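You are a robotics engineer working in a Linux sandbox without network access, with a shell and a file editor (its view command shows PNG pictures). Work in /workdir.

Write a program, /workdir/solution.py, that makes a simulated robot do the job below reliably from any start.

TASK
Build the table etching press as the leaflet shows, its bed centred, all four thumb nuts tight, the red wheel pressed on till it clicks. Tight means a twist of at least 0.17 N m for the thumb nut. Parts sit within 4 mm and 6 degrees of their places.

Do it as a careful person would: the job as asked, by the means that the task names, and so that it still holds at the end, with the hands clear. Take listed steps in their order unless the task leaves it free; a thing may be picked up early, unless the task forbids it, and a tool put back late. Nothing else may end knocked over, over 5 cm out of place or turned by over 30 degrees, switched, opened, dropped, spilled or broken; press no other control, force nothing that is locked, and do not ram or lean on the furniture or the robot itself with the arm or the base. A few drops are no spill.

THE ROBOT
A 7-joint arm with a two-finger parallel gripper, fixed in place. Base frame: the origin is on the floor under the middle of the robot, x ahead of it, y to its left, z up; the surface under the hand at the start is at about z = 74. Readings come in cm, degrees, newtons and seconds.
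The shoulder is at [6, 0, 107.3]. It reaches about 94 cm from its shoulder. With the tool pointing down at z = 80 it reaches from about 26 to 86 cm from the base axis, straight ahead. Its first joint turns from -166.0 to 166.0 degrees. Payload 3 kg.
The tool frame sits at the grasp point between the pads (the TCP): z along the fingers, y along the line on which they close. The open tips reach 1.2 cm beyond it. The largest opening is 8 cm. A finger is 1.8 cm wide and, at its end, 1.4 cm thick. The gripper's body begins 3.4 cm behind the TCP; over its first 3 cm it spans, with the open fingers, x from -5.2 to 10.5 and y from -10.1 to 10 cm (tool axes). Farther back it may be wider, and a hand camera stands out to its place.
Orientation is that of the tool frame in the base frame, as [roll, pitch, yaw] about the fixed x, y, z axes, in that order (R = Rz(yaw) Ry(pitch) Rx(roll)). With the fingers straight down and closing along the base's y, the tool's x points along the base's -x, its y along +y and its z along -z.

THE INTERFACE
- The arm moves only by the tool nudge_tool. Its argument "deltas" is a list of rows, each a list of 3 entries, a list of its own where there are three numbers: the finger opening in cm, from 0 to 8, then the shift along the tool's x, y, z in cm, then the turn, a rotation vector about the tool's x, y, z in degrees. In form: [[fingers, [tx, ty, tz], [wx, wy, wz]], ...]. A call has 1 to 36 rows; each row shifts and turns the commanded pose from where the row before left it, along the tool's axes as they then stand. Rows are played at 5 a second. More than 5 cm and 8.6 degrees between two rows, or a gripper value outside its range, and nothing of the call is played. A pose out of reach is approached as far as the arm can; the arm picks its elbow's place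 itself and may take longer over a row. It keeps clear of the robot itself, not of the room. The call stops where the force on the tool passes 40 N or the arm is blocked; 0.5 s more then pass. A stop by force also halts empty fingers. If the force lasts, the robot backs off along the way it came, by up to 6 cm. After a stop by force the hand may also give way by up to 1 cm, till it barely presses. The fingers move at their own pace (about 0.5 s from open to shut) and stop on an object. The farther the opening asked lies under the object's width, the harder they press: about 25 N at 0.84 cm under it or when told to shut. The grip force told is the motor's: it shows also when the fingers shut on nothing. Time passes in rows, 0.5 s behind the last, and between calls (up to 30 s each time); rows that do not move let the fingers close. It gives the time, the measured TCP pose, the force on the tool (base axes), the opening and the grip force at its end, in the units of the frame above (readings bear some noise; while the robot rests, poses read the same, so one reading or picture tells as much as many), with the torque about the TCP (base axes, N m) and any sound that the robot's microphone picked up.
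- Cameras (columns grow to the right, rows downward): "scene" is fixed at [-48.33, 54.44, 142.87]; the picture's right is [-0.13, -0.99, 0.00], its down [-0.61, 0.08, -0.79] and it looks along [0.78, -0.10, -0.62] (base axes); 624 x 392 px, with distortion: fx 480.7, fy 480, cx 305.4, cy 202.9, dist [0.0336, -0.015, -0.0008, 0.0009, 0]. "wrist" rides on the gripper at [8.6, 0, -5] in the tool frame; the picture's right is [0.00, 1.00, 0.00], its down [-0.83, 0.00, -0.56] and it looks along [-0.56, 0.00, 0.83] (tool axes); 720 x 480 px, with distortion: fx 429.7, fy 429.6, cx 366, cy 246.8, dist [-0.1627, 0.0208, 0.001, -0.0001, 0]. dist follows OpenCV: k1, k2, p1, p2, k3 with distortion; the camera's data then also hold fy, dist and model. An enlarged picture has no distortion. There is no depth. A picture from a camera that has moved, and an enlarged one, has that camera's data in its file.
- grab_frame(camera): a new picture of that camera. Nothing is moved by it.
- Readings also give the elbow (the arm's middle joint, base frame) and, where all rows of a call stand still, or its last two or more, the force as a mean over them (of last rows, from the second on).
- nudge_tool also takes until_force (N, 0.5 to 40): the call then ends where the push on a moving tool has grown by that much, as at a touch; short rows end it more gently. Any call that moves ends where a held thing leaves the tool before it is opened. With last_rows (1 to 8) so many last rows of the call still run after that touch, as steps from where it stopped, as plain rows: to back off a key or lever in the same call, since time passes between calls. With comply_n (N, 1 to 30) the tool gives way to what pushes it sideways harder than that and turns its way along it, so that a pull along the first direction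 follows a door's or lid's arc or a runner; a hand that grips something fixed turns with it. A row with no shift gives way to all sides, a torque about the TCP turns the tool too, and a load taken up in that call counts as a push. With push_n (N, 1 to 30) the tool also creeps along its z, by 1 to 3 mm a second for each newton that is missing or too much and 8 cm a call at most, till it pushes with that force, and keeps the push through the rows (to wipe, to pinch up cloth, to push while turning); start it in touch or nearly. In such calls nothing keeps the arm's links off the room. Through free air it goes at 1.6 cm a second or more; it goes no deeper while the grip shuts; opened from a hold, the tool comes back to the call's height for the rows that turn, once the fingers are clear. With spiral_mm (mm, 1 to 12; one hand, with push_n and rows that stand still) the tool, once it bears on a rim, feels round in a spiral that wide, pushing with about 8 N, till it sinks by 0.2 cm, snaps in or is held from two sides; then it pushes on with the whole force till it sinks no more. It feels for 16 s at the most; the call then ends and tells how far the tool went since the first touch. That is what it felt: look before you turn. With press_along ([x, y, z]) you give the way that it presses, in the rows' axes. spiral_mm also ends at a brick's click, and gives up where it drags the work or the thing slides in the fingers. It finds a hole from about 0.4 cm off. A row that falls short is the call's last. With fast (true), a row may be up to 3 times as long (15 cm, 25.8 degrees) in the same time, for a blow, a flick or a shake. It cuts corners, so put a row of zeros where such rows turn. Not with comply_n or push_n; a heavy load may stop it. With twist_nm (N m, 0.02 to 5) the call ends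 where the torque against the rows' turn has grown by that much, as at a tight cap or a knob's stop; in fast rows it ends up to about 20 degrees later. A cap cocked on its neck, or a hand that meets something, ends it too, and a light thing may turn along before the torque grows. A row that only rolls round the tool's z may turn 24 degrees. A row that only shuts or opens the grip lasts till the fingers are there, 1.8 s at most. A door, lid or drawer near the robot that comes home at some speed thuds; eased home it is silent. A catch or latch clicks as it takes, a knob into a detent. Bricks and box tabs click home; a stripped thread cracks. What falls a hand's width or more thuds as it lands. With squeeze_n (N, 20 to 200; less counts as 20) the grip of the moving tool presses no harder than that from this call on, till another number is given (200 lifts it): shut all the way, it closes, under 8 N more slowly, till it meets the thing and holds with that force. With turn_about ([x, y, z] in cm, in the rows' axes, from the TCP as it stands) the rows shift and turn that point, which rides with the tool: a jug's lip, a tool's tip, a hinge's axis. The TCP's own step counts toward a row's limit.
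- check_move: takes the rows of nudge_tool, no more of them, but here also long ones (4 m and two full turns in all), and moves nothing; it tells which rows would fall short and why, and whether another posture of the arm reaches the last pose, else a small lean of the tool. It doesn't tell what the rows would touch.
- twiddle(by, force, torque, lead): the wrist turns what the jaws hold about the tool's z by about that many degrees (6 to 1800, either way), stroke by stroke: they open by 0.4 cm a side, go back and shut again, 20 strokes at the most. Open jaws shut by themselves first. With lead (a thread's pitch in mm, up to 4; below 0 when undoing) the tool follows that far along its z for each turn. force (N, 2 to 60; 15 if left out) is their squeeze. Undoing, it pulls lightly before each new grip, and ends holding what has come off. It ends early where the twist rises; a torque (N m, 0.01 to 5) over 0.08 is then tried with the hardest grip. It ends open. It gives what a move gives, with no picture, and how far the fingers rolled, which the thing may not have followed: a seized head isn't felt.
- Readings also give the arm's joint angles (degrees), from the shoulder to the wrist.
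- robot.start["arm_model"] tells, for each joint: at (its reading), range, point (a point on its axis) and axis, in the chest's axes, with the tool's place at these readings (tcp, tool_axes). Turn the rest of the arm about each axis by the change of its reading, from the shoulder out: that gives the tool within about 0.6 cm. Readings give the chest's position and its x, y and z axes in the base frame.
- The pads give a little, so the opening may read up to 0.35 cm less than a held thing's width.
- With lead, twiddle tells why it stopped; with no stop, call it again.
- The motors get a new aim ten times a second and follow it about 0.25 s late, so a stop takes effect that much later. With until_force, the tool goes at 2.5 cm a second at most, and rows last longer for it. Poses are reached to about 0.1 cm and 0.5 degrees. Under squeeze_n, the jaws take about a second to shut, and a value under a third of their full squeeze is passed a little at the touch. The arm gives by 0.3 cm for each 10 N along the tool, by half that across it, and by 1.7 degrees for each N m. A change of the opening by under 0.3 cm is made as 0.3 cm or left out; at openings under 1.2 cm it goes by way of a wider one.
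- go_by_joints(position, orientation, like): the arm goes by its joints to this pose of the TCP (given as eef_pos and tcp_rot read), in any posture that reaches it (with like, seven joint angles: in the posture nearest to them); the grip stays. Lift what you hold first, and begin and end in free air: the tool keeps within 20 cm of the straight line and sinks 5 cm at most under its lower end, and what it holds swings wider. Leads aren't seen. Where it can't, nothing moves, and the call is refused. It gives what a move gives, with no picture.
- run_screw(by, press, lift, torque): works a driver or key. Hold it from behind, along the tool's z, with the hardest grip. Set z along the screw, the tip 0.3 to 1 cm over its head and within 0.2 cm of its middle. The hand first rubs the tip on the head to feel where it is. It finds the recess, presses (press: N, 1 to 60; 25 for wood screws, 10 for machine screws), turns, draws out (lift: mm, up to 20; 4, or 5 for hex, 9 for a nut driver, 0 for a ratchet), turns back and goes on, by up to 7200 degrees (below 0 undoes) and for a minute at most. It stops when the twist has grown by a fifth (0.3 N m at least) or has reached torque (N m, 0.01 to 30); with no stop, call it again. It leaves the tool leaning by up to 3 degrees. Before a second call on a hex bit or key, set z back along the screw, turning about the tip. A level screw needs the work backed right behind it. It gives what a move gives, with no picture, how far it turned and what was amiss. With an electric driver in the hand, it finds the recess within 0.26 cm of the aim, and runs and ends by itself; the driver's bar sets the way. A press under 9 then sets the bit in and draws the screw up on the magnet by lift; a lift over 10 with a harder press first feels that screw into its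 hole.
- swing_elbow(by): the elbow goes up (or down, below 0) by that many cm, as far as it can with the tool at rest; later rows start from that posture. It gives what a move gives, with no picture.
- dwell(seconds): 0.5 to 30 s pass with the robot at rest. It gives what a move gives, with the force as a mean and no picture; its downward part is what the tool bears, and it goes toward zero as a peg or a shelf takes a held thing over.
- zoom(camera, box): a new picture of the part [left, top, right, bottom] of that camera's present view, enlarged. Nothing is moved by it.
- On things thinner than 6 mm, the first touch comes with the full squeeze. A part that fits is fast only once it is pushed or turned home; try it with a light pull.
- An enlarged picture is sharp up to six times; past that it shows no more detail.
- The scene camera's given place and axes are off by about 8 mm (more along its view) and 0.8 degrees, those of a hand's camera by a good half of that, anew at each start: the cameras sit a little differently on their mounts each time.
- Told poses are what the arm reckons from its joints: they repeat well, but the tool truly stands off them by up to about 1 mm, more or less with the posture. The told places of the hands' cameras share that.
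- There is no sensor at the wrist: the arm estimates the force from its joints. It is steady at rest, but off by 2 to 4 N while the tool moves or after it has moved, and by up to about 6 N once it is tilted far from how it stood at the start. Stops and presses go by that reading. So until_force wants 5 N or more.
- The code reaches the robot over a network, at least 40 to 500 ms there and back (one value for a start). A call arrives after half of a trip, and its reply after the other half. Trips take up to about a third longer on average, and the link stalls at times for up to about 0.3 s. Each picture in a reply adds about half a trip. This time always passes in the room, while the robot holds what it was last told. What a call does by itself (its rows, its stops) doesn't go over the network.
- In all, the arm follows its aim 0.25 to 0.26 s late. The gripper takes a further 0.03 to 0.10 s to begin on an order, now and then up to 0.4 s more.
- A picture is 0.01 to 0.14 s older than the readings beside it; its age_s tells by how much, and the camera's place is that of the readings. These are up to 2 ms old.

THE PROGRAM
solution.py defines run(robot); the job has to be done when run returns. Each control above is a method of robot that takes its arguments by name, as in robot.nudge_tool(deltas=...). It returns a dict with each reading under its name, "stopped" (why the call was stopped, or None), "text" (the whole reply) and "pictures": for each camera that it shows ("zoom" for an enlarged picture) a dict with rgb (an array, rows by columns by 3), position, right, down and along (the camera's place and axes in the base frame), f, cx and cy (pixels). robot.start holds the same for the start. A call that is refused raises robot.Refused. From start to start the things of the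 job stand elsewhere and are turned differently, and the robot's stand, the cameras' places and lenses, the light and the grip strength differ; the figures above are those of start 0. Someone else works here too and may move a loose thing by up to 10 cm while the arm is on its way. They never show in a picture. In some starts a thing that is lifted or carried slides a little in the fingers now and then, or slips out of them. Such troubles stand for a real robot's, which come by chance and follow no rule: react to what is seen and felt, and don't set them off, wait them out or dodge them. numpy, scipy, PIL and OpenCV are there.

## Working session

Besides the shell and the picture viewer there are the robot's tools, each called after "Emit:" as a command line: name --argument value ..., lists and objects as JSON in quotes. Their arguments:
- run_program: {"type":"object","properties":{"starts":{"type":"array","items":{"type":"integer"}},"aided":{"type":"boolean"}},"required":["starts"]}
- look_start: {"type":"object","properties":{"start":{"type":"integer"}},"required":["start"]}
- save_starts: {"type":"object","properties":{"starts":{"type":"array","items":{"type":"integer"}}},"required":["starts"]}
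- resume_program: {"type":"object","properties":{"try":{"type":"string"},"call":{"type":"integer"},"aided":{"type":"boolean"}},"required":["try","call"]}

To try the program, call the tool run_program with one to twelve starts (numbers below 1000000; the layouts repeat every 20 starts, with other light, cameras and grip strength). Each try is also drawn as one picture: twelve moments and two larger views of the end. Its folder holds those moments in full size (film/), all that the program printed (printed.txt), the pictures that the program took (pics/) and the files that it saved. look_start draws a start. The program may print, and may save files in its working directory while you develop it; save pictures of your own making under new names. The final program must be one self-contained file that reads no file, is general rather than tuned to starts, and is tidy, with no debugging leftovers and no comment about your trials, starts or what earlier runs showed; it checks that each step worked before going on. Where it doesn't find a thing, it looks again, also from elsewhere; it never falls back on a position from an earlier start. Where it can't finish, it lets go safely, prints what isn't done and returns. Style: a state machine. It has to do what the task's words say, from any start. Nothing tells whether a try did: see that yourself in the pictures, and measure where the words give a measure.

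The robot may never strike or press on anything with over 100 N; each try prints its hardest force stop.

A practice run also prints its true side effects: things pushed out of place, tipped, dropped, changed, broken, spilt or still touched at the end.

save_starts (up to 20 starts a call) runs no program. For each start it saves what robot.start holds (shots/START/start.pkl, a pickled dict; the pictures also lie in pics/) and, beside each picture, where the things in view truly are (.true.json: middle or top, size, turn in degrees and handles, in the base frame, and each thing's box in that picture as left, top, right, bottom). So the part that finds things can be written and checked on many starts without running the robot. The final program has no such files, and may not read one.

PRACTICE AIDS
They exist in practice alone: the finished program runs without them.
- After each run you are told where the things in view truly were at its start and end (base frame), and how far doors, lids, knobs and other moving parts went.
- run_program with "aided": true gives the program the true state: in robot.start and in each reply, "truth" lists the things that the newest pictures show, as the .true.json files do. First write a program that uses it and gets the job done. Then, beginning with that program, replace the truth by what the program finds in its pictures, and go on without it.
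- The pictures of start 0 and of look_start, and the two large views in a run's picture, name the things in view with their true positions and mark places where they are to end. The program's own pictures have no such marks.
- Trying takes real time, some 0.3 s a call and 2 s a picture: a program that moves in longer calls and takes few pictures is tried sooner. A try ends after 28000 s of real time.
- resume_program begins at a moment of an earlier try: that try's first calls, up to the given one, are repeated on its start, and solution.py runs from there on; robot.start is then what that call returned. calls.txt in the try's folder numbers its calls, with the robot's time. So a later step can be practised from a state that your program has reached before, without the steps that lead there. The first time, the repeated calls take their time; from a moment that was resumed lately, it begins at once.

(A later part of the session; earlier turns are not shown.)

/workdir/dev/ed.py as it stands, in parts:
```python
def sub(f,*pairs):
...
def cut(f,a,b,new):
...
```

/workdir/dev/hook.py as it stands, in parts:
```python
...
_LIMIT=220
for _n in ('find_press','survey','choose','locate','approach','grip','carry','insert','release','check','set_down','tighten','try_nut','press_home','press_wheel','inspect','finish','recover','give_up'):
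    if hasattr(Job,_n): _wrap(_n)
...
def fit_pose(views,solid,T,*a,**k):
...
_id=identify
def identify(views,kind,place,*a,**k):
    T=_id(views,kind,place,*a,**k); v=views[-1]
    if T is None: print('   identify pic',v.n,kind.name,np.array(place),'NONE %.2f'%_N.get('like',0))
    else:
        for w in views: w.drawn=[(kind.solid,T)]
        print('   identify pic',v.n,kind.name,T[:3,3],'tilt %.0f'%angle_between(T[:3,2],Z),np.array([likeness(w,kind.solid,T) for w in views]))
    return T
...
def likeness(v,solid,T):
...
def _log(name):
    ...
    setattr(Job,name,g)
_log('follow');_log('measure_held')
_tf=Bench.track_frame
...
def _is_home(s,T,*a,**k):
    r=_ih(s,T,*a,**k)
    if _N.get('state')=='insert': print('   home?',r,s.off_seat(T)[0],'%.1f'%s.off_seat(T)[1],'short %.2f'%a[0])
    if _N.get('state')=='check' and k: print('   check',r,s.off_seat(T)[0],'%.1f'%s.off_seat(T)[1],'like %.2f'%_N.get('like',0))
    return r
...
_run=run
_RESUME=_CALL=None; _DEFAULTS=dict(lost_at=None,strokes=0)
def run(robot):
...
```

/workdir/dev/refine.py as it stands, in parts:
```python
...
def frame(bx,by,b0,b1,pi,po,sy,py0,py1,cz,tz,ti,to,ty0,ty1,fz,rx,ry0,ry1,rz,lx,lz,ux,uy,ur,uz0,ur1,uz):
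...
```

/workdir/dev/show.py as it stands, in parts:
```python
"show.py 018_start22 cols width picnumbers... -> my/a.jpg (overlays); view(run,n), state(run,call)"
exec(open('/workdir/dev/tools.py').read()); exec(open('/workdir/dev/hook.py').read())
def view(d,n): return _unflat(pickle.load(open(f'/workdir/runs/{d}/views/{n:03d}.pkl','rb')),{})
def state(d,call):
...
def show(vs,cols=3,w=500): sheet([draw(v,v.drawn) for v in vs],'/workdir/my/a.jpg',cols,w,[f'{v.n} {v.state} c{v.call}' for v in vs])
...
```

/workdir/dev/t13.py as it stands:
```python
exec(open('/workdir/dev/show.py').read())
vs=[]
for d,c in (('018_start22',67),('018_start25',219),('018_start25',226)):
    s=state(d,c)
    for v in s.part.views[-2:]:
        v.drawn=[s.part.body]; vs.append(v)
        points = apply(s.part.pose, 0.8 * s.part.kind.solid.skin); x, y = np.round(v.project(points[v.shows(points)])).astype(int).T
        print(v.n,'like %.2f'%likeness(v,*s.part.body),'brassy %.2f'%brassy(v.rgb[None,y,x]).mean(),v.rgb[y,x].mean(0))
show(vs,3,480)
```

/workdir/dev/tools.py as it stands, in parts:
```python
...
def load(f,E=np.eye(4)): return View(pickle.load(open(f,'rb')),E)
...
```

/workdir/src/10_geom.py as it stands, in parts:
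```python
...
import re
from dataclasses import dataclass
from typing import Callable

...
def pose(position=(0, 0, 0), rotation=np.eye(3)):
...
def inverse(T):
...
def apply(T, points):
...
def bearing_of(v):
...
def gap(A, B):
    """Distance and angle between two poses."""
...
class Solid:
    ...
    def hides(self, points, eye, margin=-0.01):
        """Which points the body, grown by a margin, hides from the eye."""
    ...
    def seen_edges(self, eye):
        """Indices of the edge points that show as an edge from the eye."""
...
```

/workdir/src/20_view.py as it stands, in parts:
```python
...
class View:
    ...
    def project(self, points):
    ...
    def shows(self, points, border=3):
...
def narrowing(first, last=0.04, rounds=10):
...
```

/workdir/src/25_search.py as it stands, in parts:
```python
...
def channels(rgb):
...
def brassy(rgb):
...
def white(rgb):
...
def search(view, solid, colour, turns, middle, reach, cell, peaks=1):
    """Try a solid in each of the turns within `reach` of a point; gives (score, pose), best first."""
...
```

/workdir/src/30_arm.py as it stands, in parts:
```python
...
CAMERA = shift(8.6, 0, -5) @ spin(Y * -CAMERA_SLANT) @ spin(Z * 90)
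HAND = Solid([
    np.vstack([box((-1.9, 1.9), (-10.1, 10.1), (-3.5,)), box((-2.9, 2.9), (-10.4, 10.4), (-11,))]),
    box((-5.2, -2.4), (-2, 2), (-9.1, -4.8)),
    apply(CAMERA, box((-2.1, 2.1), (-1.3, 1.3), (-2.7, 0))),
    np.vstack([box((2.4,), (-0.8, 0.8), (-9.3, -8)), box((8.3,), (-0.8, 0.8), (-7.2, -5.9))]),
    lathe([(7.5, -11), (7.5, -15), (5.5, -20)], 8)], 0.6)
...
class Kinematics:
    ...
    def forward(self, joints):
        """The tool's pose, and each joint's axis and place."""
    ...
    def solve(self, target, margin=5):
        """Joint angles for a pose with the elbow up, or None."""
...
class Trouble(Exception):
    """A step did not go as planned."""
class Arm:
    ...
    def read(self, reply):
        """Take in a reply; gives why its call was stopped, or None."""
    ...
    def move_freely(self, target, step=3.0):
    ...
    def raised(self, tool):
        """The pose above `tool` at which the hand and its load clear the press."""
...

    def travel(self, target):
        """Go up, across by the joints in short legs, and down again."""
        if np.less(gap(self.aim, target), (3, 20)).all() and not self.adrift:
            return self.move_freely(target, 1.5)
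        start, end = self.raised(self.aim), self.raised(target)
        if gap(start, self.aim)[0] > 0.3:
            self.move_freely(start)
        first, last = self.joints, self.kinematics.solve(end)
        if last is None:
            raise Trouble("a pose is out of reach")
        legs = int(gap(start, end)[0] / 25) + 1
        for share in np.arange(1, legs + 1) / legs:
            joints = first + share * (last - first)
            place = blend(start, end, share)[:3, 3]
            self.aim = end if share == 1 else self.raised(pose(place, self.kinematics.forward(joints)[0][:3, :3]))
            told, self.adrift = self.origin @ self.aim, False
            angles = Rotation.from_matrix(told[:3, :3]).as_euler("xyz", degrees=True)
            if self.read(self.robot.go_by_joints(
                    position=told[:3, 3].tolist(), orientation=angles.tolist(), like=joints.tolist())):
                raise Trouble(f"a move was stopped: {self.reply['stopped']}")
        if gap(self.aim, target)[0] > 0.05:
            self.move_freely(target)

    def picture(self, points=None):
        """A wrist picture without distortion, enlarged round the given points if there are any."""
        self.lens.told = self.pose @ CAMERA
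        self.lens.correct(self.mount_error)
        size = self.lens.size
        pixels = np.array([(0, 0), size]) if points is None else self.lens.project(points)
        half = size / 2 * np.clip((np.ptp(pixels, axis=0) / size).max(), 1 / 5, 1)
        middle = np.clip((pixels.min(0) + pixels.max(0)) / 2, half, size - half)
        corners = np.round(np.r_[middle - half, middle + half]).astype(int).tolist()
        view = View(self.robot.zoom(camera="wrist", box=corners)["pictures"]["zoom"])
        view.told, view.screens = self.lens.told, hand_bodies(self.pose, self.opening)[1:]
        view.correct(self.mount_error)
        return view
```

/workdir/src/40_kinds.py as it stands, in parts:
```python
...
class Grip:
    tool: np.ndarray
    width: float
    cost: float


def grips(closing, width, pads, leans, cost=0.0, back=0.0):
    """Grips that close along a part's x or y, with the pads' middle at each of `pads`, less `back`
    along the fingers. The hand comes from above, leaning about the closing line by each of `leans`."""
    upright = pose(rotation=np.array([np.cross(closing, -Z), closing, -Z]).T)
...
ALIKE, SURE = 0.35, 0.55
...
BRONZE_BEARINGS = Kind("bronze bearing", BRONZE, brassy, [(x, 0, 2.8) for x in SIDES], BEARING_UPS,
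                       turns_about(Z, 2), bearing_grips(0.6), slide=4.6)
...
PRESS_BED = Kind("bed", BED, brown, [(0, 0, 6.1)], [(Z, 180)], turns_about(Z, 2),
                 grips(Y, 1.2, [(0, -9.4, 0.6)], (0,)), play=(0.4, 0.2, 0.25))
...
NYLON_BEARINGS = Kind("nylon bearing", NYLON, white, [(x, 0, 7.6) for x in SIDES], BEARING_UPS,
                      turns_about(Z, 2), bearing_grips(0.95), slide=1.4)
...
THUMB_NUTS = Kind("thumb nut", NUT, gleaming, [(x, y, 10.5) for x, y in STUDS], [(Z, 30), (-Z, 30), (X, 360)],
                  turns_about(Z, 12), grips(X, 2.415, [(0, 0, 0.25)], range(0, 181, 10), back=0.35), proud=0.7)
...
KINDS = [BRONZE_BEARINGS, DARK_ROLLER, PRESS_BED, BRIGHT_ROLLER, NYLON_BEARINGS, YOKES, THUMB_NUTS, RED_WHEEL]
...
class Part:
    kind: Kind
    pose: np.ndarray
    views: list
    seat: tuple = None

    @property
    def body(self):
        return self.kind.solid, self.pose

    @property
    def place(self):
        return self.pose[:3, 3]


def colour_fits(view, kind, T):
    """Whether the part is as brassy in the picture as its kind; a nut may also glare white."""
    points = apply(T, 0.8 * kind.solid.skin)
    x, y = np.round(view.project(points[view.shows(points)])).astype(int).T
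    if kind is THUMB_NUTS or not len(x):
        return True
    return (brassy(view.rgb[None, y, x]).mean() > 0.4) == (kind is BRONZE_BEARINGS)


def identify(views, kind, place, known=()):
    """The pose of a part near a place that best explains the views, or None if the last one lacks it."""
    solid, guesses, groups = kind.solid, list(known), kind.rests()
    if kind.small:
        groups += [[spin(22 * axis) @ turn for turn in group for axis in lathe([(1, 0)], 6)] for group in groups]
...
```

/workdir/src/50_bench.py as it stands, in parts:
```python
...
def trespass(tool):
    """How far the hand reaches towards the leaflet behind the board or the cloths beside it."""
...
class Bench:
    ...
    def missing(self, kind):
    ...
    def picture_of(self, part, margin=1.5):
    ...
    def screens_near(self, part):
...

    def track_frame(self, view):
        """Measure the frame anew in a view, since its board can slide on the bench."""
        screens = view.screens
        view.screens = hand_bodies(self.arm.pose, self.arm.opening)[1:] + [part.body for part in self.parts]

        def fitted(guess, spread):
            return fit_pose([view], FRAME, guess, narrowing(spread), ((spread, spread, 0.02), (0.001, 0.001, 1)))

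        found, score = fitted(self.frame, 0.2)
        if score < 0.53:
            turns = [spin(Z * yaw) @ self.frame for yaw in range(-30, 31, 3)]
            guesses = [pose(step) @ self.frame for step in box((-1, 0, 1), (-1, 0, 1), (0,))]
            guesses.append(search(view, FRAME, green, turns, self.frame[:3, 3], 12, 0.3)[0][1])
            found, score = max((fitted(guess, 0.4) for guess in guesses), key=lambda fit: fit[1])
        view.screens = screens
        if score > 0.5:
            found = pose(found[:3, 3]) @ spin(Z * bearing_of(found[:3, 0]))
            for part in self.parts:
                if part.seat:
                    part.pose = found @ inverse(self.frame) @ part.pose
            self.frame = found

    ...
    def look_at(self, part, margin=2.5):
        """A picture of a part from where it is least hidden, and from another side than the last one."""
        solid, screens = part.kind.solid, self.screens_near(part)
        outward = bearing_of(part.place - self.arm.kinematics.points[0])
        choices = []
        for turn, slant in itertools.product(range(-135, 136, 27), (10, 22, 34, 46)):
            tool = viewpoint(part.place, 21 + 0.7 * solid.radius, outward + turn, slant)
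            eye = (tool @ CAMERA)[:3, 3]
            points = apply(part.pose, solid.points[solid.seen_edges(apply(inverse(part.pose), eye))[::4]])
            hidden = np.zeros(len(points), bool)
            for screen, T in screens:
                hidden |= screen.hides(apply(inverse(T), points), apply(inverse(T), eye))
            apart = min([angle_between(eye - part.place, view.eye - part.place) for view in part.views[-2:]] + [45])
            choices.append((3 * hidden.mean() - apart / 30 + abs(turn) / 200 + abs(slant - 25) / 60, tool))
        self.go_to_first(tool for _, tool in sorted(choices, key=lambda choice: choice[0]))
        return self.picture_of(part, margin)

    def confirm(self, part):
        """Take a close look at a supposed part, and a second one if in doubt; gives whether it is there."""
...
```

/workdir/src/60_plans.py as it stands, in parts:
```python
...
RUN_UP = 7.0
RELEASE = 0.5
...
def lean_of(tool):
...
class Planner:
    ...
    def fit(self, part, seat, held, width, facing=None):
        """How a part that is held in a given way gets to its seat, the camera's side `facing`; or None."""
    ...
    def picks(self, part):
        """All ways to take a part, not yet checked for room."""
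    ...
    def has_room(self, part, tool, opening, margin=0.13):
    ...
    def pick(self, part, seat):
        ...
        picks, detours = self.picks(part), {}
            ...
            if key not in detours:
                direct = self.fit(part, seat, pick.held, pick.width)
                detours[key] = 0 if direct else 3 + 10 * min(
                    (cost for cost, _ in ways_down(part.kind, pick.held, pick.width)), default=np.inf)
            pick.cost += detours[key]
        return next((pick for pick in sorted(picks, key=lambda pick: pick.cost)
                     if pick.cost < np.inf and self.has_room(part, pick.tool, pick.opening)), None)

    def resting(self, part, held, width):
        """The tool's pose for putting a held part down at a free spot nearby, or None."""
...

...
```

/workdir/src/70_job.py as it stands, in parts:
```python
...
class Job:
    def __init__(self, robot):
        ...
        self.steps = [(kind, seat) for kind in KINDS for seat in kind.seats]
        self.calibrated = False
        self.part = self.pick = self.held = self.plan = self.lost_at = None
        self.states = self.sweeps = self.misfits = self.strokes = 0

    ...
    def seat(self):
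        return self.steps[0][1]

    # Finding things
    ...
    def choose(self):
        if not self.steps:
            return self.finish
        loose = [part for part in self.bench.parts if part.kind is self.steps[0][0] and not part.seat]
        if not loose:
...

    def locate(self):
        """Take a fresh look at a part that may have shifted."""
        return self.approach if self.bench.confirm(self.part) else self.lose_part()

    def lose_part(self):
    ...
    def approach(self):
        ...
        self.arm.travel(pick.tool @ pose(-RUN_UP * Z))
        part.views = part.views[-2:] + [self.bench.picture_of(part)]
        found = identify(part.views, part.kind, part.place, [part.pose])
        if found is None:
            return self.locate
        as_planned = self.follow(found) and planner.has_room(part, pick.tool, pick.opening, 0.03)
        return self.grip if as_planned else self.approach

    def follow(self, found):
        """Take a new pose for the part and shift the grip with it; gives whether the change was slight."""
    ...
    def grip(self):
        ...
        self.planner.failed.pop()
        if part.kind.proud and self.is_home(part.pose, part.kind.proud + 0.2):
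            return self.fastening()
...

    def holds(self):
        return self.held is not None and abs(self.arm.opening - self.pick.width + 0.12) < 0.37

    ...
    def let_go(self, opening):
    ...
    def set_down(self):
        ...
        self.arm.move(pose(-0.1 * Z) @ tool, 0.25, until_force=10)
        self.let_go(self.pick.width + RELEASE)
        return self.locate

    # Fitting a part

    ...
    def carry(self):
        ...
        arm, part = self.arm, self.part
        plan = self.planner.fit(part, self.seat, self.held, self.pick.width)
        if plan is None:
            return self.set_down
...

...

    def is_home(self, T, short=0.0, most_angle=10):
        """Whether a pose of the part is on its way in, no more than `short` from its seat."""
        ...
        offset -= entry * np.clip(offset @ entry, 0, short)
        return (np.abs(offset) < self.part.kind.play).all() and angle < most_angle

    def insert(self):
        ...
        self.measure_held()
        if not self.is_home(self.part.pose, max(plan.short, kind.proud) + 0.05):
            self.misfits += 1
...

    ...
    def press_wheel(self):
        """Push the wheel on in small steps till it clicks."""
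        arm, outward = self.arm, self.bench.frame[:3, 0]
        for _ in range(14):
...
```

View /workdir/my/a.jpg

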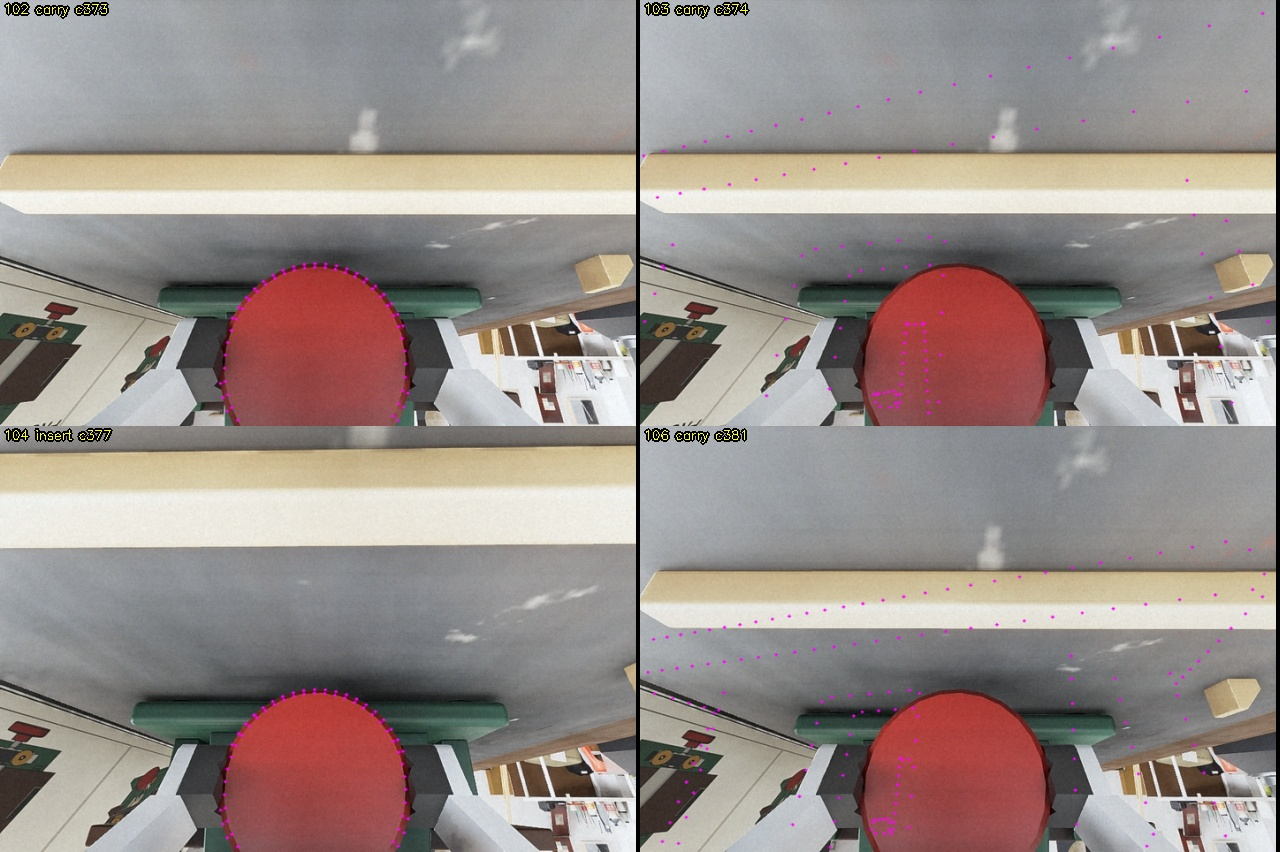

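```bash
cd /workdir; sed -i 's/^        print(v.n/        if len(x): print(v.n/' dev/t13.py; python3 dev/t13.py && echo ok; for s in 25 30 38; do awk '/== approach.*bronze/{n++} /dark roller.*tilt 0$/{if(n>1) exit} n>=2' runs/018_start$s/log.txt | grep "held\|home\|move err\|== insert\|frame" | cut -c1-120 | head -14; echo; done
```

```text
20 like 0.79 brassy 0.63 [176.44 136.07  60.01]
26 like 0.84 brassy 0.33 [134.33  91.16  33.96]
67 like 0.80 brassy 0.09 [232.08 229.69 222.25]
69 like 0.83 brassy 0.09 [198.26 195.1  185.93]
70 like 0.49 brassy 0.04 [204.31 193.   180.77]
ok
   held pic 36 like 0.83 at [1.1  0.04 1.11] moved [-0.18  0.04  0.14] [-0.5 -0.3  0.9] open 2.00 grip 37.6
   frame pic 37 [0.04 0.1  0.06] 0.18 score 0.68
== insert call 108 pic 37 t=211 real=313 bronze bearing [ 6.57  0.18 12.47] tilt 1
   move err [ 0.02 -0.01 -0.  ] F [-0.7 -0.6 -0.7]
   move err [-0.01 -0.09  0.17] F [0.  0.8 0.2]
   held pic 38 like 0.76 at [1.35 0.06 0.96] moved [ 0.25  0.01 -0.15] [-0.6  1.1  0. ] open 2.00 grip 36.8
   home? False [-0.02 -0.33  3.92] 1.4 short 3.65
   move err [ 0.09 -0.1   0.08] F [ 0.2  0.6 -0.5]
   held pic 39 like 0.82 at [1.1  0.05 1.11] moved [-0.25 -0.01  0.15] [ 0.6 -1.3 -0.3] open 2.00 grip 36.8
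   frame pic 40 [-0.02 -0.    0.03] 0.24 score 0.70
== insert call 115 pic 40 t=220 real=333 bronze bearing [ 6.7   0.24 12.5 ] tilt 1
   move err [ 0.07 -0.1   0.12] F [-0.6 -0.8 -1.5]
   move err [0.05 0.   0.39] F [-0.2  4.3  0.1]
   held pic 41 like 0.82 at [1.22 0.05 1.03] moved [ 0.12  0.   -0.08] [-0.4  0.5  0.1] open 2.00 grip 37.0

   held pic 33 like 0.87 at [ 1.27 -0.03  1.07] moved [-0.02 -0.03  0.15] [-1.6  1.3 -1.6] open 2.03 grip 31.2
   frame pic 34 [ 0.05 -0.05  0.01] -0.06 score 0.68
== insert call 95 pic 34 t=200 real=294 bronze bearing [ 6.7  -0.06 12.32] tilt 2
   move err [-0.01  0.02  0.1 ] F [-0.9  0.4 -0.8]
   move err [-0.07  0.06  0.21] F [-1.3  5.9  0.9]
   held pic 35 like 0.81 at [ 1.46 -0.05  0.95] moved [ 0.19 -0.02 -0.12] [ 0.5  0.6 -0. ] open 2.03 grip 31.3
   home? False [-0.06 -0.13  3.93] 0.7 short 3.65
   move err [-0.06 -0.07  0.05] F [-1.1  1.9 -1.1]
   held pic 36 like 0.87 at [ 1.26 -0.03  1.07] moved [-0.2   0.02  0.12] [-0.1 -0.5  0.4] open 2.03 grip 30.5
   frame pic 37 [ 0.01  0.02 -0.  ] -0.10 score 0.66
== insert call 102 pic 37 t=212 real=320 bronze bearing [ 6.58  0.18 12.45] tilt 0
   move err [-0.02 -0.06  0.09] F [-1.5  1.5 -1. ]
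   move err [-0.05 -0.02  0.21] F [ 1.2  3.9 -0.5]
   held pic 38 like 0.79 at [ 1.32 -0.04  1.04] moved [ 0.06 -0.01 -0.04] [ 0.4 -0.3  0.1] open 2.03 grip 31.5

   held pic 33 like 0.83 at [ 1.18 -0.01  1.07] moved [-0.09 -0.01  0.09] [ 0.3 -0.2 -0.1] open 2.01 grip 39.0
   frame pic 34 [-0.01  0.02  0.03] 0.08 score 0.60
== insert call 97 pic 34 t=179 real=278 bronze bearing [ 6.6   0.13 12.43] tilt 0
   move err [-0.03  0.06  0.04] F [-1.7 -0.4 -1.6]
   move err [-0.01  0.05  0.11] F [-1.8 -0.4 -0.8]
   held pic 35 like 0.73 at [0.91 0.02 0.85] moved [-0.27  0.03 -0.22] [ 0.2 -4.  -1.3] open 2.01 grip 38.9
   home? False [-0.03  0.32  3.93] 4.2 short 3.65
   move err [-0.06  0.01  0.06] F [-0.3 -1.4 -1. ]
   held pic 36 like 0.84 at [ 1.18 -0.01  1.07] moved [ 0.27 -0.03  0.22] [-0.2  4.   1.3] open 2.01 grip 39.3
   frame pic 37 [0.02 0.05 0.03] 0.14 score 0.66
== insert call 104 pic 37 t=189 real=298 bronze bearing [ 6.64 -0.21 12.44] tilt 4
   move err [-0.01 -0.05  0.14] F [-1.7 -1.3 -1.6]
   move err [-0.07  0.03  0.16] F [-0.2 -0.2 -0.5]
   held pic 38 like 0.83 at [1.17 0.02 1.05] moved [-0.01  0.03 -0.01] [ 1.  -0.3 -1.3] open 2.01 grip 39.4
```

View /workdir/my/a.jpg

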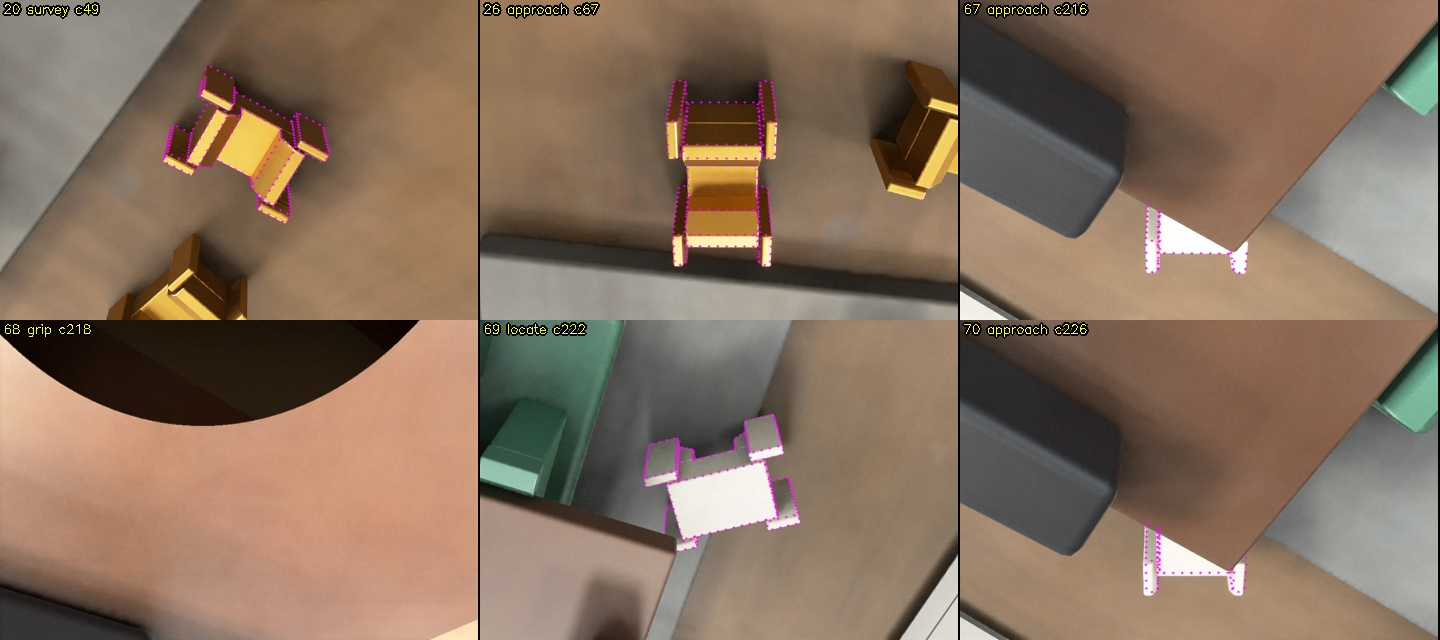

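```bash
cd /workdir; awk '/== approach.*nylon/{n++} n>=3' runs/018_start26/log.txt | grep -v "frame pic" | cut -c1-140 | head -30; echo; awk '/== approach.*nylon/{n++} n>=2' runs/018_start30/log.txt | cut -c1-140 | head -22; grep -h "home? True" runs/018*/log.txt | grep "short [2-4]" | cut -c14- | tr '\n' '|'
```

```text
== approach call 230 pic 67 t=448 real=599 nylon bearing [-27.97 -18.26   0.31] tilt 90
   identify pic 68 nylon bearing [-28.   -18.29   0.22] tilt 92 [0.52 0.58]
   follow pic 68 True like 0.58 [-0.03 -0.02 -0.09] [ 2.3 -0.5 -0.4]
== grip call 235 pic 68 t=458 real=610 nylon bearing [-28.   -18.29   0.22] tilt 92
== locate call 238 pic 69 t=467 real=617 nylon bearing [-28.   -18.29   0.22] tilt 92
   identify pic 70 nylon bearing [-28.   -18.29   0.22] NONE 0.04
The nylon bearing is not where it was; looking for it.
== survey call 241 pic 70 t=472 real=623 
   identify pic 72 nylon bearing [-22.38 -20.51   0.29] tilt 90 [0.47]
   identify pic 73 nylon bearing [-22.45 -20.44   0.1 ] tilt 89 [0.44 0.68]
== choose call 249 pic 73 t=489 real=643 
== approach call 249 pic 73 t=489 real=643 nylon bearing [-22.45 -20.44   0.1 ] tilt 89
   identify pic 74 nylon bearing [-22.44 -20.46   0.07] tilt 90 [0.44 0.57 0.6 ]
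   follow pic 74 True like 0.60 [ 0.01 -0.02 -0.04] [0.3 0.4 0.1]
== grip call 253 pic 74 t=500 real=655 nylon bearing [-22.44 -20.46   0.07] tilt 90
   follow pic 75 True like 0.73 [ 0.   -0.03 -0.02] [ 1.2  0.1 -0.1]
== carry call 257 pic 75 t=512 real=664 nylon bearing [-22.43 -20.49   0.05] tilt 91
== set_down call 257 pic 75 t=512 real=664 nylon bearing [-22.43 -20.49   0.05] tilt 91
   held pic 76 like 0.62 at [-0.54  0.    0.53] moved [ 0.04  0.   -0.03] [-0.2 -0.6  0.2] open 3.41 grip 31.9
Setback: it found no way there; nothing moved
== recover call 260 pic 76 t=514 real=668 nylon bearing [-22.41 -20.51   4.09] tilt 90
== carry call 260 pic 76 t=514 real=668 nylon bearing [-22.41 -20.51   4.09] tilt 90
== set_down call 260 pic 76 t=514 real=668 nylon bearing [-22.41 -20.51   4.09] tilt 90
   held pic 77 like 0.61 at [-0.54  0.    0.52] moved [ 0.    0.   -0.01] [ 0.  -0.3  0. ] open 3.41 grip 32.0

== approach call 215 pic 65 t=420 real=581 nylon bearing [ -8.34 -17.63   0.35] tilt 90
   identify pic 66 nylon bearing [ -8.37 -17.51   0.04] tilt 90 [0.63 0.65]
   follow pic 66 True like 0.65 [-0.03  0.13 -0.31] [-0.7  0.4  0.7]
== approach call 219 pic 66 t=428 real=594 nylon bearing [ -8.37 -17.51   0.04] tilt 90
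Setback: there is no room to take the nylon bearing
== recover call 219 pic 66 t=428 real=595 nylon bearing [ -8.37 -17.51   0.04] tilt 90
== locate call 219 pic 66 t=428 real=595 nylon bearing [ -8.37 -17.51   0.04] tilt 90
   identify pic 67 nylon bearing [ -8.22 -17.57   0.26] tilt 90 [0.63]
== approach call 222 pic 67 t=436 real=603 nylon bearing [ -8.22 -17.57   0.26] tilt 90
   identify pic 68 nylon bearing [ -8.24 -17.58   0.23] tilt 90 [0.63 0.72]
   follow pic 68 True like 0.72 [-0.02 -0.01 -0.02] [-0.2 -0.2 -0.2]
== grip call 226 pic 68 t=444 real=615 nylon bearing [ -8.24 -17.58   0.23] tilt 90
   follow pic 69 True like 0.67 [-0.04  0.04 -0.1 ] [-0.   0.3 -0.2]
== carry call 230 pic 69 t=456 real=630 nylon bearing [ -8.27 -17.54   0.14] tilt 90
== set_down call 230 pic 69 t=456 real=630 nylon bearing [ -8.27 -17.54   0.14] tilt 90
   held pic 70 like 0.73 at [0.44 0.01 1.23] moved [ 0.12  0.01 -0.03] [-0.1 -0.   0.7] open 3.33 grip 31.2
== locate call 237 pic 70 t=470 real=647 nylon bearing [-20.01 -12.02   1.5 ] tilt 16
   identify pic 71 nylon bearing [-20.22 -12.07   1.23] tilt 0 [0.72]
== approach call 240 pic 71 t=474 real=654 nylon bearing [-20.22 -12.07   1.23] tilt 0
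   identify pic 72 nylon bearing [-20.22 -12.06   1.29] tilt 0 [0.69 0.7 ]
   follow pic 72 True like 0.70 [0.   0.   0.07] [-0.1  0.   0.1]
== grip call 244 pic 72 t=486 real=674 nylon bearing [-20.22 -12.06   1.29] tilt 0
 [0.01 0.1  3.64] 6.1 short 3.50| [-0.03  0.1   3.63] 0.9 short 3.80| [0.06 0.21 3.63] 1.9 short 3.80| [-0.06 -0.04  3.98] 0.3 short 3.95| [ 0.02 -0.08  4.05] 0.4 short 4.10| [-0.05  0.06  3.79] 0.5 short 3.65| [ 0.05 -0.02  4.01] 0.7 short 4.10| [-0.03  0.02  4.01] 0.5 short 4.10| [-0.05 -0.06  3.98] 0.8 short 4.10| [ 0.03 -0.08  3.98] 1.3 short 3.95| [ 0.04 -0.03  4.01] 0.7 short 4.10| [-0.04 -0.08  3.84] 0.6 short 3.65| [0.03 0.   4.06] 0.6 short 3.95| [-0.1   0.03  3.77] 1.9 short 3.65|
```

```bash
cd /workdir; python3 - <<'E'
exec(open('dev/ed.py').read())
cut('src/40_kinds.py','def colour_fits(','def identify(','''def colour_fits(view, kind, T):
    """Whether the part is as brassy in the picture as its kind; a nut may also glare white."""
    points = apply(T, 0.8 * kind.solid.skin)
    x, y = np.round(view.project(points[view.shows(points)])).astype(int).T
    if kind is THUMB_NUTS or not len(x):
        return True
    colours = view.rgb[None, y, x]
    r, _, b = channels(colours)
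    brassiness = brassy(colours).mean() * (np.mean(r / b) > 1.35)
    return brassiness > 0.12 if kind is BRONZE_BEARINGS else brassiness < 0.3


''')
cut('src/30_arm.py','    def travel(self','    def picture(self','''    def travel(self, target):
        """Go up, across by the joints, and down again."""
        if np.less(gap(self.aim, target), (3, 20)).all() and not self.adrift:
            return self.move_freely(target, 1.5)
        start, end = self.raised(self.aim), self.raised(target)
        if gap(start, self.aim)[0] > 0.3:
            self.move_freely(start)
        joints = self.kinematics.solve(end)
        if joints is None:
            raise Trouble("a pose is out of reach")
        self.cross_to(end, joints)
        if gap(self.aim, target)[0] > 0.05:
            self.move_freely(target)

    def cross_to(self, end, joints, splits=4):
        """Go by the joints above the press, halving legs that are long or that the arm refuses."""
        if not splits or (gap(self.pose, end)[0] < 28 and np.abs(joints - self.joints)[:6].max() < 50):
            told = self.origin @ end
            angles = Rotation.from_matrix(told[:3, :3]).as_euler("xyz", degrees=True)
            try:
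                reply = self.robot.go_by_joints(
                    position=told[:3, 3].tolist(), orientation=angles.tolist(), like=joints.tolist())
            except self.robot.Refused:
                if not splits:
                    raise
            else:
                self.aim, self.adrift = end, False
                if self.read(reply):
                    raise Trouble(f"a move was stopped: {reply['stopped']}")
                return
        halfway = (self.joints + joints) / 2
        middle = pose((self.pose + end)[:3, 3] / 2, self.kinematics.forward(halfway)[0][:3, :3])
        self.cross_to(self.raised(middle), halfway, splits - 1)
        self.cross_to(end, joints, splits - 1)

''')
sub('src/50_bench.py','''        solid, screens = part.kind.solid, self.screens_near(part)
        outward =''','''        outward =''','''21 + 0.7 * solid.radius''','''21 + 0.7 * part.kind.solid.radius''',
'''            points = apply(part.pose, solid.points[solid.seen_edges(apply(inverse(part.pose), eye))[::4]])
            hidden = np.zeros(len(points), bool)
            for screen, T in screens:
                hidden |= screen.hides(apply(inverse(T), points), apply(inverse(T), eye))
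''','','3 * hidden.mean() -','3 * self.hidden_share(part, tool) -',
'''    def track_frame(self''','''    def hidden_share(self, part, tool):
        """How much of a part other things hide from the camera, with the tool at a pose."""
        points, eye = part.kind.solid.points, (tool @ CAMERA)[:3, 3]
        points = apply(part.pose, points[::len(points) // 40])
        hidden = np.zeros(len(points), bool)
        for screen, T in self.screens_near(part):
            hidden |= screen.hides(apply(inverse(T), points), apply(inverse(T), eye))
        return hidden.mean()

    def track_frame(self''')
cut('src/60_plans.py','        return next((pick for pick in sorted(picks','    def resting(','''        picks.sort(key=lambda pick: pick.cost)
        return self.clearest(part, picks, 0.13) or self.clearest(part, picks, 0)

    def clearest(self, part, picks, margin):
        """The cheapest of the sorted picks for which there is room, counting what hides the part from the camera."""
        best, least = None, np.inf
        for pick in picks:
            if pick.cost >= least:
                break
            hidden = [self.bench.hidden_share(part, pick.tool @ pose(-back * Z)) for back in (0, RUN_UP)]
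            cost = pick.cost + hidden[0] + 3 * hidden[1] ** 2
            if cost < least and self.has_room(part, pick.tool, pick.opening, margin):
                best, least, pick.margin = pick, cost, margin
        return best

''')
sub('src/60_plans.py','''    cost: float


@dataclass
class Fit''','''    cost: float
    margin: float = 0.0  # the room that it leaves round the fingers


@dataclass
class Fit''')
sub('src/70_job.py','''        if found is None:
            return self.locate
        as_planned = self.follow(found) and planner.has_room(part, pick.tool, pick.opening, 0.03)
''','''        if found is None:
            planner.failed.append(pick.tool)
            return self.locate
        as_planned = self.follow(found) and planner.has_room(part, pick.tool, pick.opening, pick.margin - 0.1)
''','''        part.views = part.views[-2:] + [self.bench.picture_of(part)]
        found = fit_pose(part.views, part.kind.solid, part.pose, narrowing(0.2))[0]
        if likeness(part.views[-1], part.kind.solid, found) < 0.7 * ALIKE or not self.follow(found):
''','''        if self.bench.hidden_share(part, arm.pose) < 0.6 and not self.lies_ready():
''','''    def holds(self):
''','''    def lies_ready(self):
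        """Whether the part still lies as planned, now that it is between the fingers."""
        part = self.part
        part.views = part.views[-2:] + [self.bench.picture_of(part)]
        found = fit_pose(part.views, part.kind.solid, part.pose, narrowing(0.2))[0]
        return likeness(part.views[-1], part.kind.solid, found) > 0.7 * ALIKE and self.follow(found)

    def holds(self):
''','''    def is_home(self, T, short=0.0, most_angle=10):''','''    def is_home(self, T, short=0.0, most_angle=10, leeway=0.0):''',
'''< self.part.kind.play).all()''','''- leeway < self.part.kind.play).all()''',
'''max(plan.short, kind.proud) + 0.05):''','''max(plan.short, kind.proud) + 0.05, leeway=0.25 * (kind.slide > 1)):''')
sub('dev/hook.py',"=='check' and k:","=='check' and 'most_angle' in k:",
"_log('follow')","""_pp_=Planner.pick
def _pick(s,part,seat):
    t=_tm.process_time(); p=_pp_(s,part,seat)
    if p: print('   pick cost %.1f lean %.0f tresp %.1f margin %.2f width %.1f cpu %.1f'%(p.cost,lean_of(p.tool),trespass(p.tool),p.margin,p.width,_tm.process_time()-t))
    return p
Planner.pick=_pick
_log('follow')""")
E
ls shots | tr '\n' ' '; ls shots/5 shots/5/pics; python3 - <<'E'
import json,glob,numpy as np
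for s in range(20):
    t=json.load(open(glob.glob(f'/workdir/shots/{s}/pics/*scene.true.json')[0]))
    t=t if isinstance(t,list) else t.get('things',t)
    if s==0: print([x for x in t if 'leaflet' in x['name']])
E
```

```text
0 1 10 11 12 13 14 15 16 17 18 19 2 3 4 5 6 7 8 9 shots/5:
pics
start.pkl

shots/5/pics:
000_scene.json
000_scene.png
000_scene.true.json
000_wrist.json
000_wrist.png
000_wrist.true.json
[]
```

```bash
cd /workdir; cat > dev/t14.py <<'E'
exec(open('/workdir/dev/show.py').read())
for d,c in (('018_start25',None),('018_start26',None),('018_start22',61),('017_start20',None)):
    if c is None:
        import re; c=int(re.search(r'== approach call (\d+).*nylon',open(f'/workdir/runs/{d}/log.txt').read()).group(1))
    s=state(d,c); s.arm.load=np.zeros((0,3))
    for built in (0,1):
        s.bench.parts=[p for p in s.bench.parts if p.kind not in KINDS[:4]]+built*[Part(k,pose(q),[],q) for k in KINDS[:4] for q in k.seats]
        for p in s.bench.parts:
            if p.kind is NYLON_BEARINGS and p.place[1]>8:
                print(d,built,p.place,'yaw %.0f'%bearing_of(p.pose[:3,0]),end=''); k=s.planner.pick(p,NYLON_BEARINGS.seats[0])
                H=apply(k.tool,HAND.corners); i=(H[:,1]-.58*H[:,2]).argmax()
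                print('      hidden',[round(s.bench.hidden_share(p,k.tool@pose(-b*Z)),2) for b in (0,7)],'worst corner',H[i],'tool x',k.tool[:3,0])
E
python3 dev/t14.py | sed 's/np.float64//g'; python3 - <<'E'
import cv2,numpy as np
ims=[cv2.resize(cv2.imread(f'/workdir/shots/{s}/pics/000_scene.png')[20:300,60:480],None,fx=1.7,fy=1.7,interpolation=cv2.INTER_CUBIC) for s in (5,6)]
cv2.imwrite('/workdir/my/a.jpg',np.hstack(ims))
E
```

```text
018_start25 0 [-5.22 11.02  1.25] yaw 33   pick cost 0.5 lean 0 tresp 0.0 margin 0.13 width 2.1 cpu 1.6
      hidden [(0.83), (0.0)] worst corner [ 2.89 17.07  6.  ] tool x [ 0.55 -0.83 -0.01]
018_start25 1 [-5.22 11.02  1.25] yaw 33   pick cost 7.9 lean 0 tresp 1.9 margin 0.13 width 2.1 cpu 4.8
      hidden [(1.0), (0.9)] worst corner [ 1.46 19.24  6.27] tool x [ 0.55 -0.83 -0.01]
018_start26 0 [-3.97 14.79  0.38] yaw 148   pick cost 16.2 lean 0 tresp 3.8 margin 0.13 width 2.1 cpu 1.6
      hidden [(0.0), (0.0)] worst corner [-12.25  20.59   5.38] tool x [-0.53 -0.85 -0.01]
018_start26 1 [-3.97 14.79  0.38] yaw 148   pick cost 41.4 lean 30 tresp 8.8 margin 0.13 width 2.1 cpu 5.3
      hidden [(0.0), (0.0)] worst corner [-7.85 28.25  9.99] tool x [-0.46 -0.74  0.49]
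018_start22 0 [-9.02 12.02  0.9 ] yaw -1   pick cost 10.8 lean 10 tresp 1.1 margin 0.13 width 2.1 cpu 1.8
      hidden [(0.0), (0.0)] worst corner [-10.92  19.86   8.71] tool x [0.02 0.98 0.18]
018_start22 1 [-9.02 12.02  0.9 ] yaw -1   pick cost 11.0 lean 10 tresp 2.6 margin 0.13 width 2.1 cpu 4.5
      hidden [(0.0), (0.0)] worst corner [-10.84  19.59   5.76] tool x [-0.02 -0.99  0.17]
017_start20 0 [-23.13  12.66   0.83] yaw 44   pick cost 12.8 lean 40 tresp 0.7 margin 0.13 width 2.1 cpu 1.6
      hidden [(0.0), (0.0)] worst corner [-14.5   18.23   6.54] tool x [-0.53  0.55  0.65]
017_start20 1 [-23.13  12.66   0.83] yaw 44   pick cost 12.8 lean 40 tresp 0.7 margin 0.13 width 2.1 cpu 4.2
      hidden [(0.0), (0.0)] worst corner [-14.5   18.23   6.54] tool x [-0.53  0.55  0.65]
```

View /workdir/my/a.jpg

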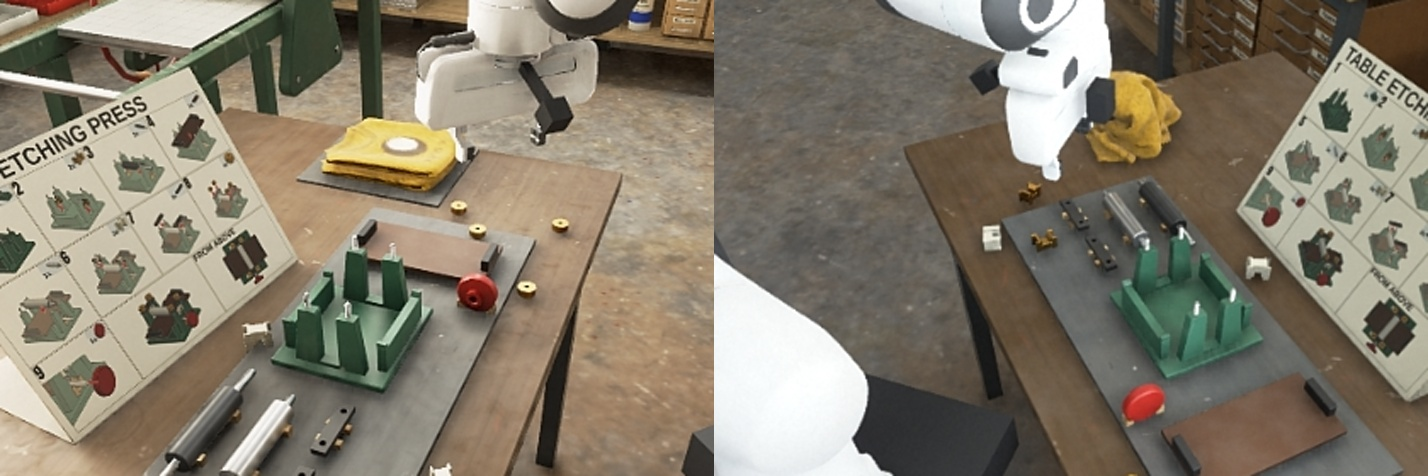

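```bash
cd /workdir; python3 - <<'E'
exec(open('dev/ed.py').read())
sub('src/60_plans.py','''                direct = self.fit(part, seat, pick.held, pick.width)
''','''                direct = seat and self.fit(part, seat, pick.held, pick.width)
''','''                best, least, pick.margin = pick, cost, margin
''','''                best, least = replace(pick, cost=cost, margin=margin), cost
''','''    def resting(self''','''    def gets_cramped(self, part):
        """Whether a small loose part will be much harder to take once the bed juts out of the frame."""
        bench = self.bench
        if part.seat or not part.kind.small or gap(part.pose, bench.frame)[0] > 22:
            return False
        now = self.pick(part, None)
        bench.parts.append(Part(PRESS_BED, bench.frame @ pose(PRESS_BED.seats[0]), []))
        later = self.pick(part, None)
        bench.parts.pop()
        return bool(now) and (later is None or later.cost > now.cost + 3)

    def resting(self''')
sub('src/10_geom.py','import dataclass\n','import dataclass, replace\n')
sub('src/40_kinds.py','''    seat: tuple = None
''','''    seat: tuple = None       # where it has been fitted
    out_of_way: bool = False
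''')
sub('src/70_job.py','''        return self.steps[0][1]
''','''        """Where the part in hand goes; None where it is only being moved aside."""
        kind, seat = self.steps[0]
        return seat if self.part.kind is kind else None
''','''        if not self.steps:
            return self.finish
        loose =''','''        """Take up the leaflet's next step."""
        if not self.steps:
            return self.finish
        if self.steps[0][0] is PRESS_BED and not self.way_clear:
            return self.clear_way
        loose =''','''    def locate(self):
        """Take a fresh look at a part that may have shifted."""
        return self.approach if self.bench.confirm(self.part) else self.lose_part()
''','''    def clear_way(self):
        """Before the bed goes in, move aside any part that it would hem in."""
        if any(map(self.bench.missing, KINDS)) and self.sweeps < 2:
            return self.survey
        for self.part in self.bench.parts:
            if not self.part.out_of_way and self.planner.gets_cramped(self.part):
                return self.approach
            self.part.out_of_way = True
        self.part, self.way_clear = None, True
        self.states = self.sweeps = 0
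        return self.choose

    def locate(self):
        """Take a fresh look at a part that may have shifted."""
        if not self.bench.confirm(self.part):
            return self.lose_part()
        return self.approach if self.seat else self.choose
''','''        self.calibrated = False
''','''        self.calibrated = self.way_clear = False
''','''        if part.kind.proud and self.is_home(''','''        if part.kind.proud and self.seat and self.is_home(''',
'''        self.let_go(self.pick.width + RELEASE)
        return self.locate
''','''        self.let_go(self.pick.width + RELEASE)
        self.part.out_of_way = True
        return self.locate
''','''        plan = self.planner.fit(part, self.seat, self.held, self.pick.width)
''','''        plan = self.seat and self.planner.fit(part, self.seat, self.held, self.pick.width)
''')
sub('dev/hook.py',"strokes=0)","strokes=0,way_clear=False)","'survey','choose','locate','approach'","'survey','choose','clear_way','locate','approach'")
E
cat > dev/t14.py <<'E'
exec(open('/workdir/dev/show.py').read())
import re,io,contextlib
for d in sorted(glob.glob('/workdir/runs/01[78]*')):
    d=d.split('/')[-1]; c=int(re.search(r'== choose call (\d+)',open(f'/workdir/runs/{d}/log.txt').read()).group(1))
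    s=state(d,c); s.arm.load=np.zeros((0,3))
    with contextlib.redirect_stdout(io.StringIO()): r=[(p.kind.name,p.place) for p in list(s.bench.parts) if s.planner.gets_cramped(p)]
    print(d,r,'missing',[k.name for k in KINDS if s.bench.missing(k)])
E
python3 dev/t14.py; dev/build.sh
```

```text
017_start20 [] missing ['bronze bearing']
017_start23 [('nylon bearing', array([  1.08, -16.93,   0.8 ]))] missing []
018_start21 [] missing ['nylon bearing']
018_start22 [('nylon bearing', array([-9.02, 12.02,  0.9 ]))] missing []
018_start24 [] missing []
018_start25 [('nylon bearing', array([-5.22, 11.02,  1.25]))] missing []
018_start26 [('nylon bearing', array([-3.97, 14.79,  0.38]))] missing []
018_start29 [] missing []
018_start30 [] missing []
018_start38 [] missing []
1839 solution.py
```

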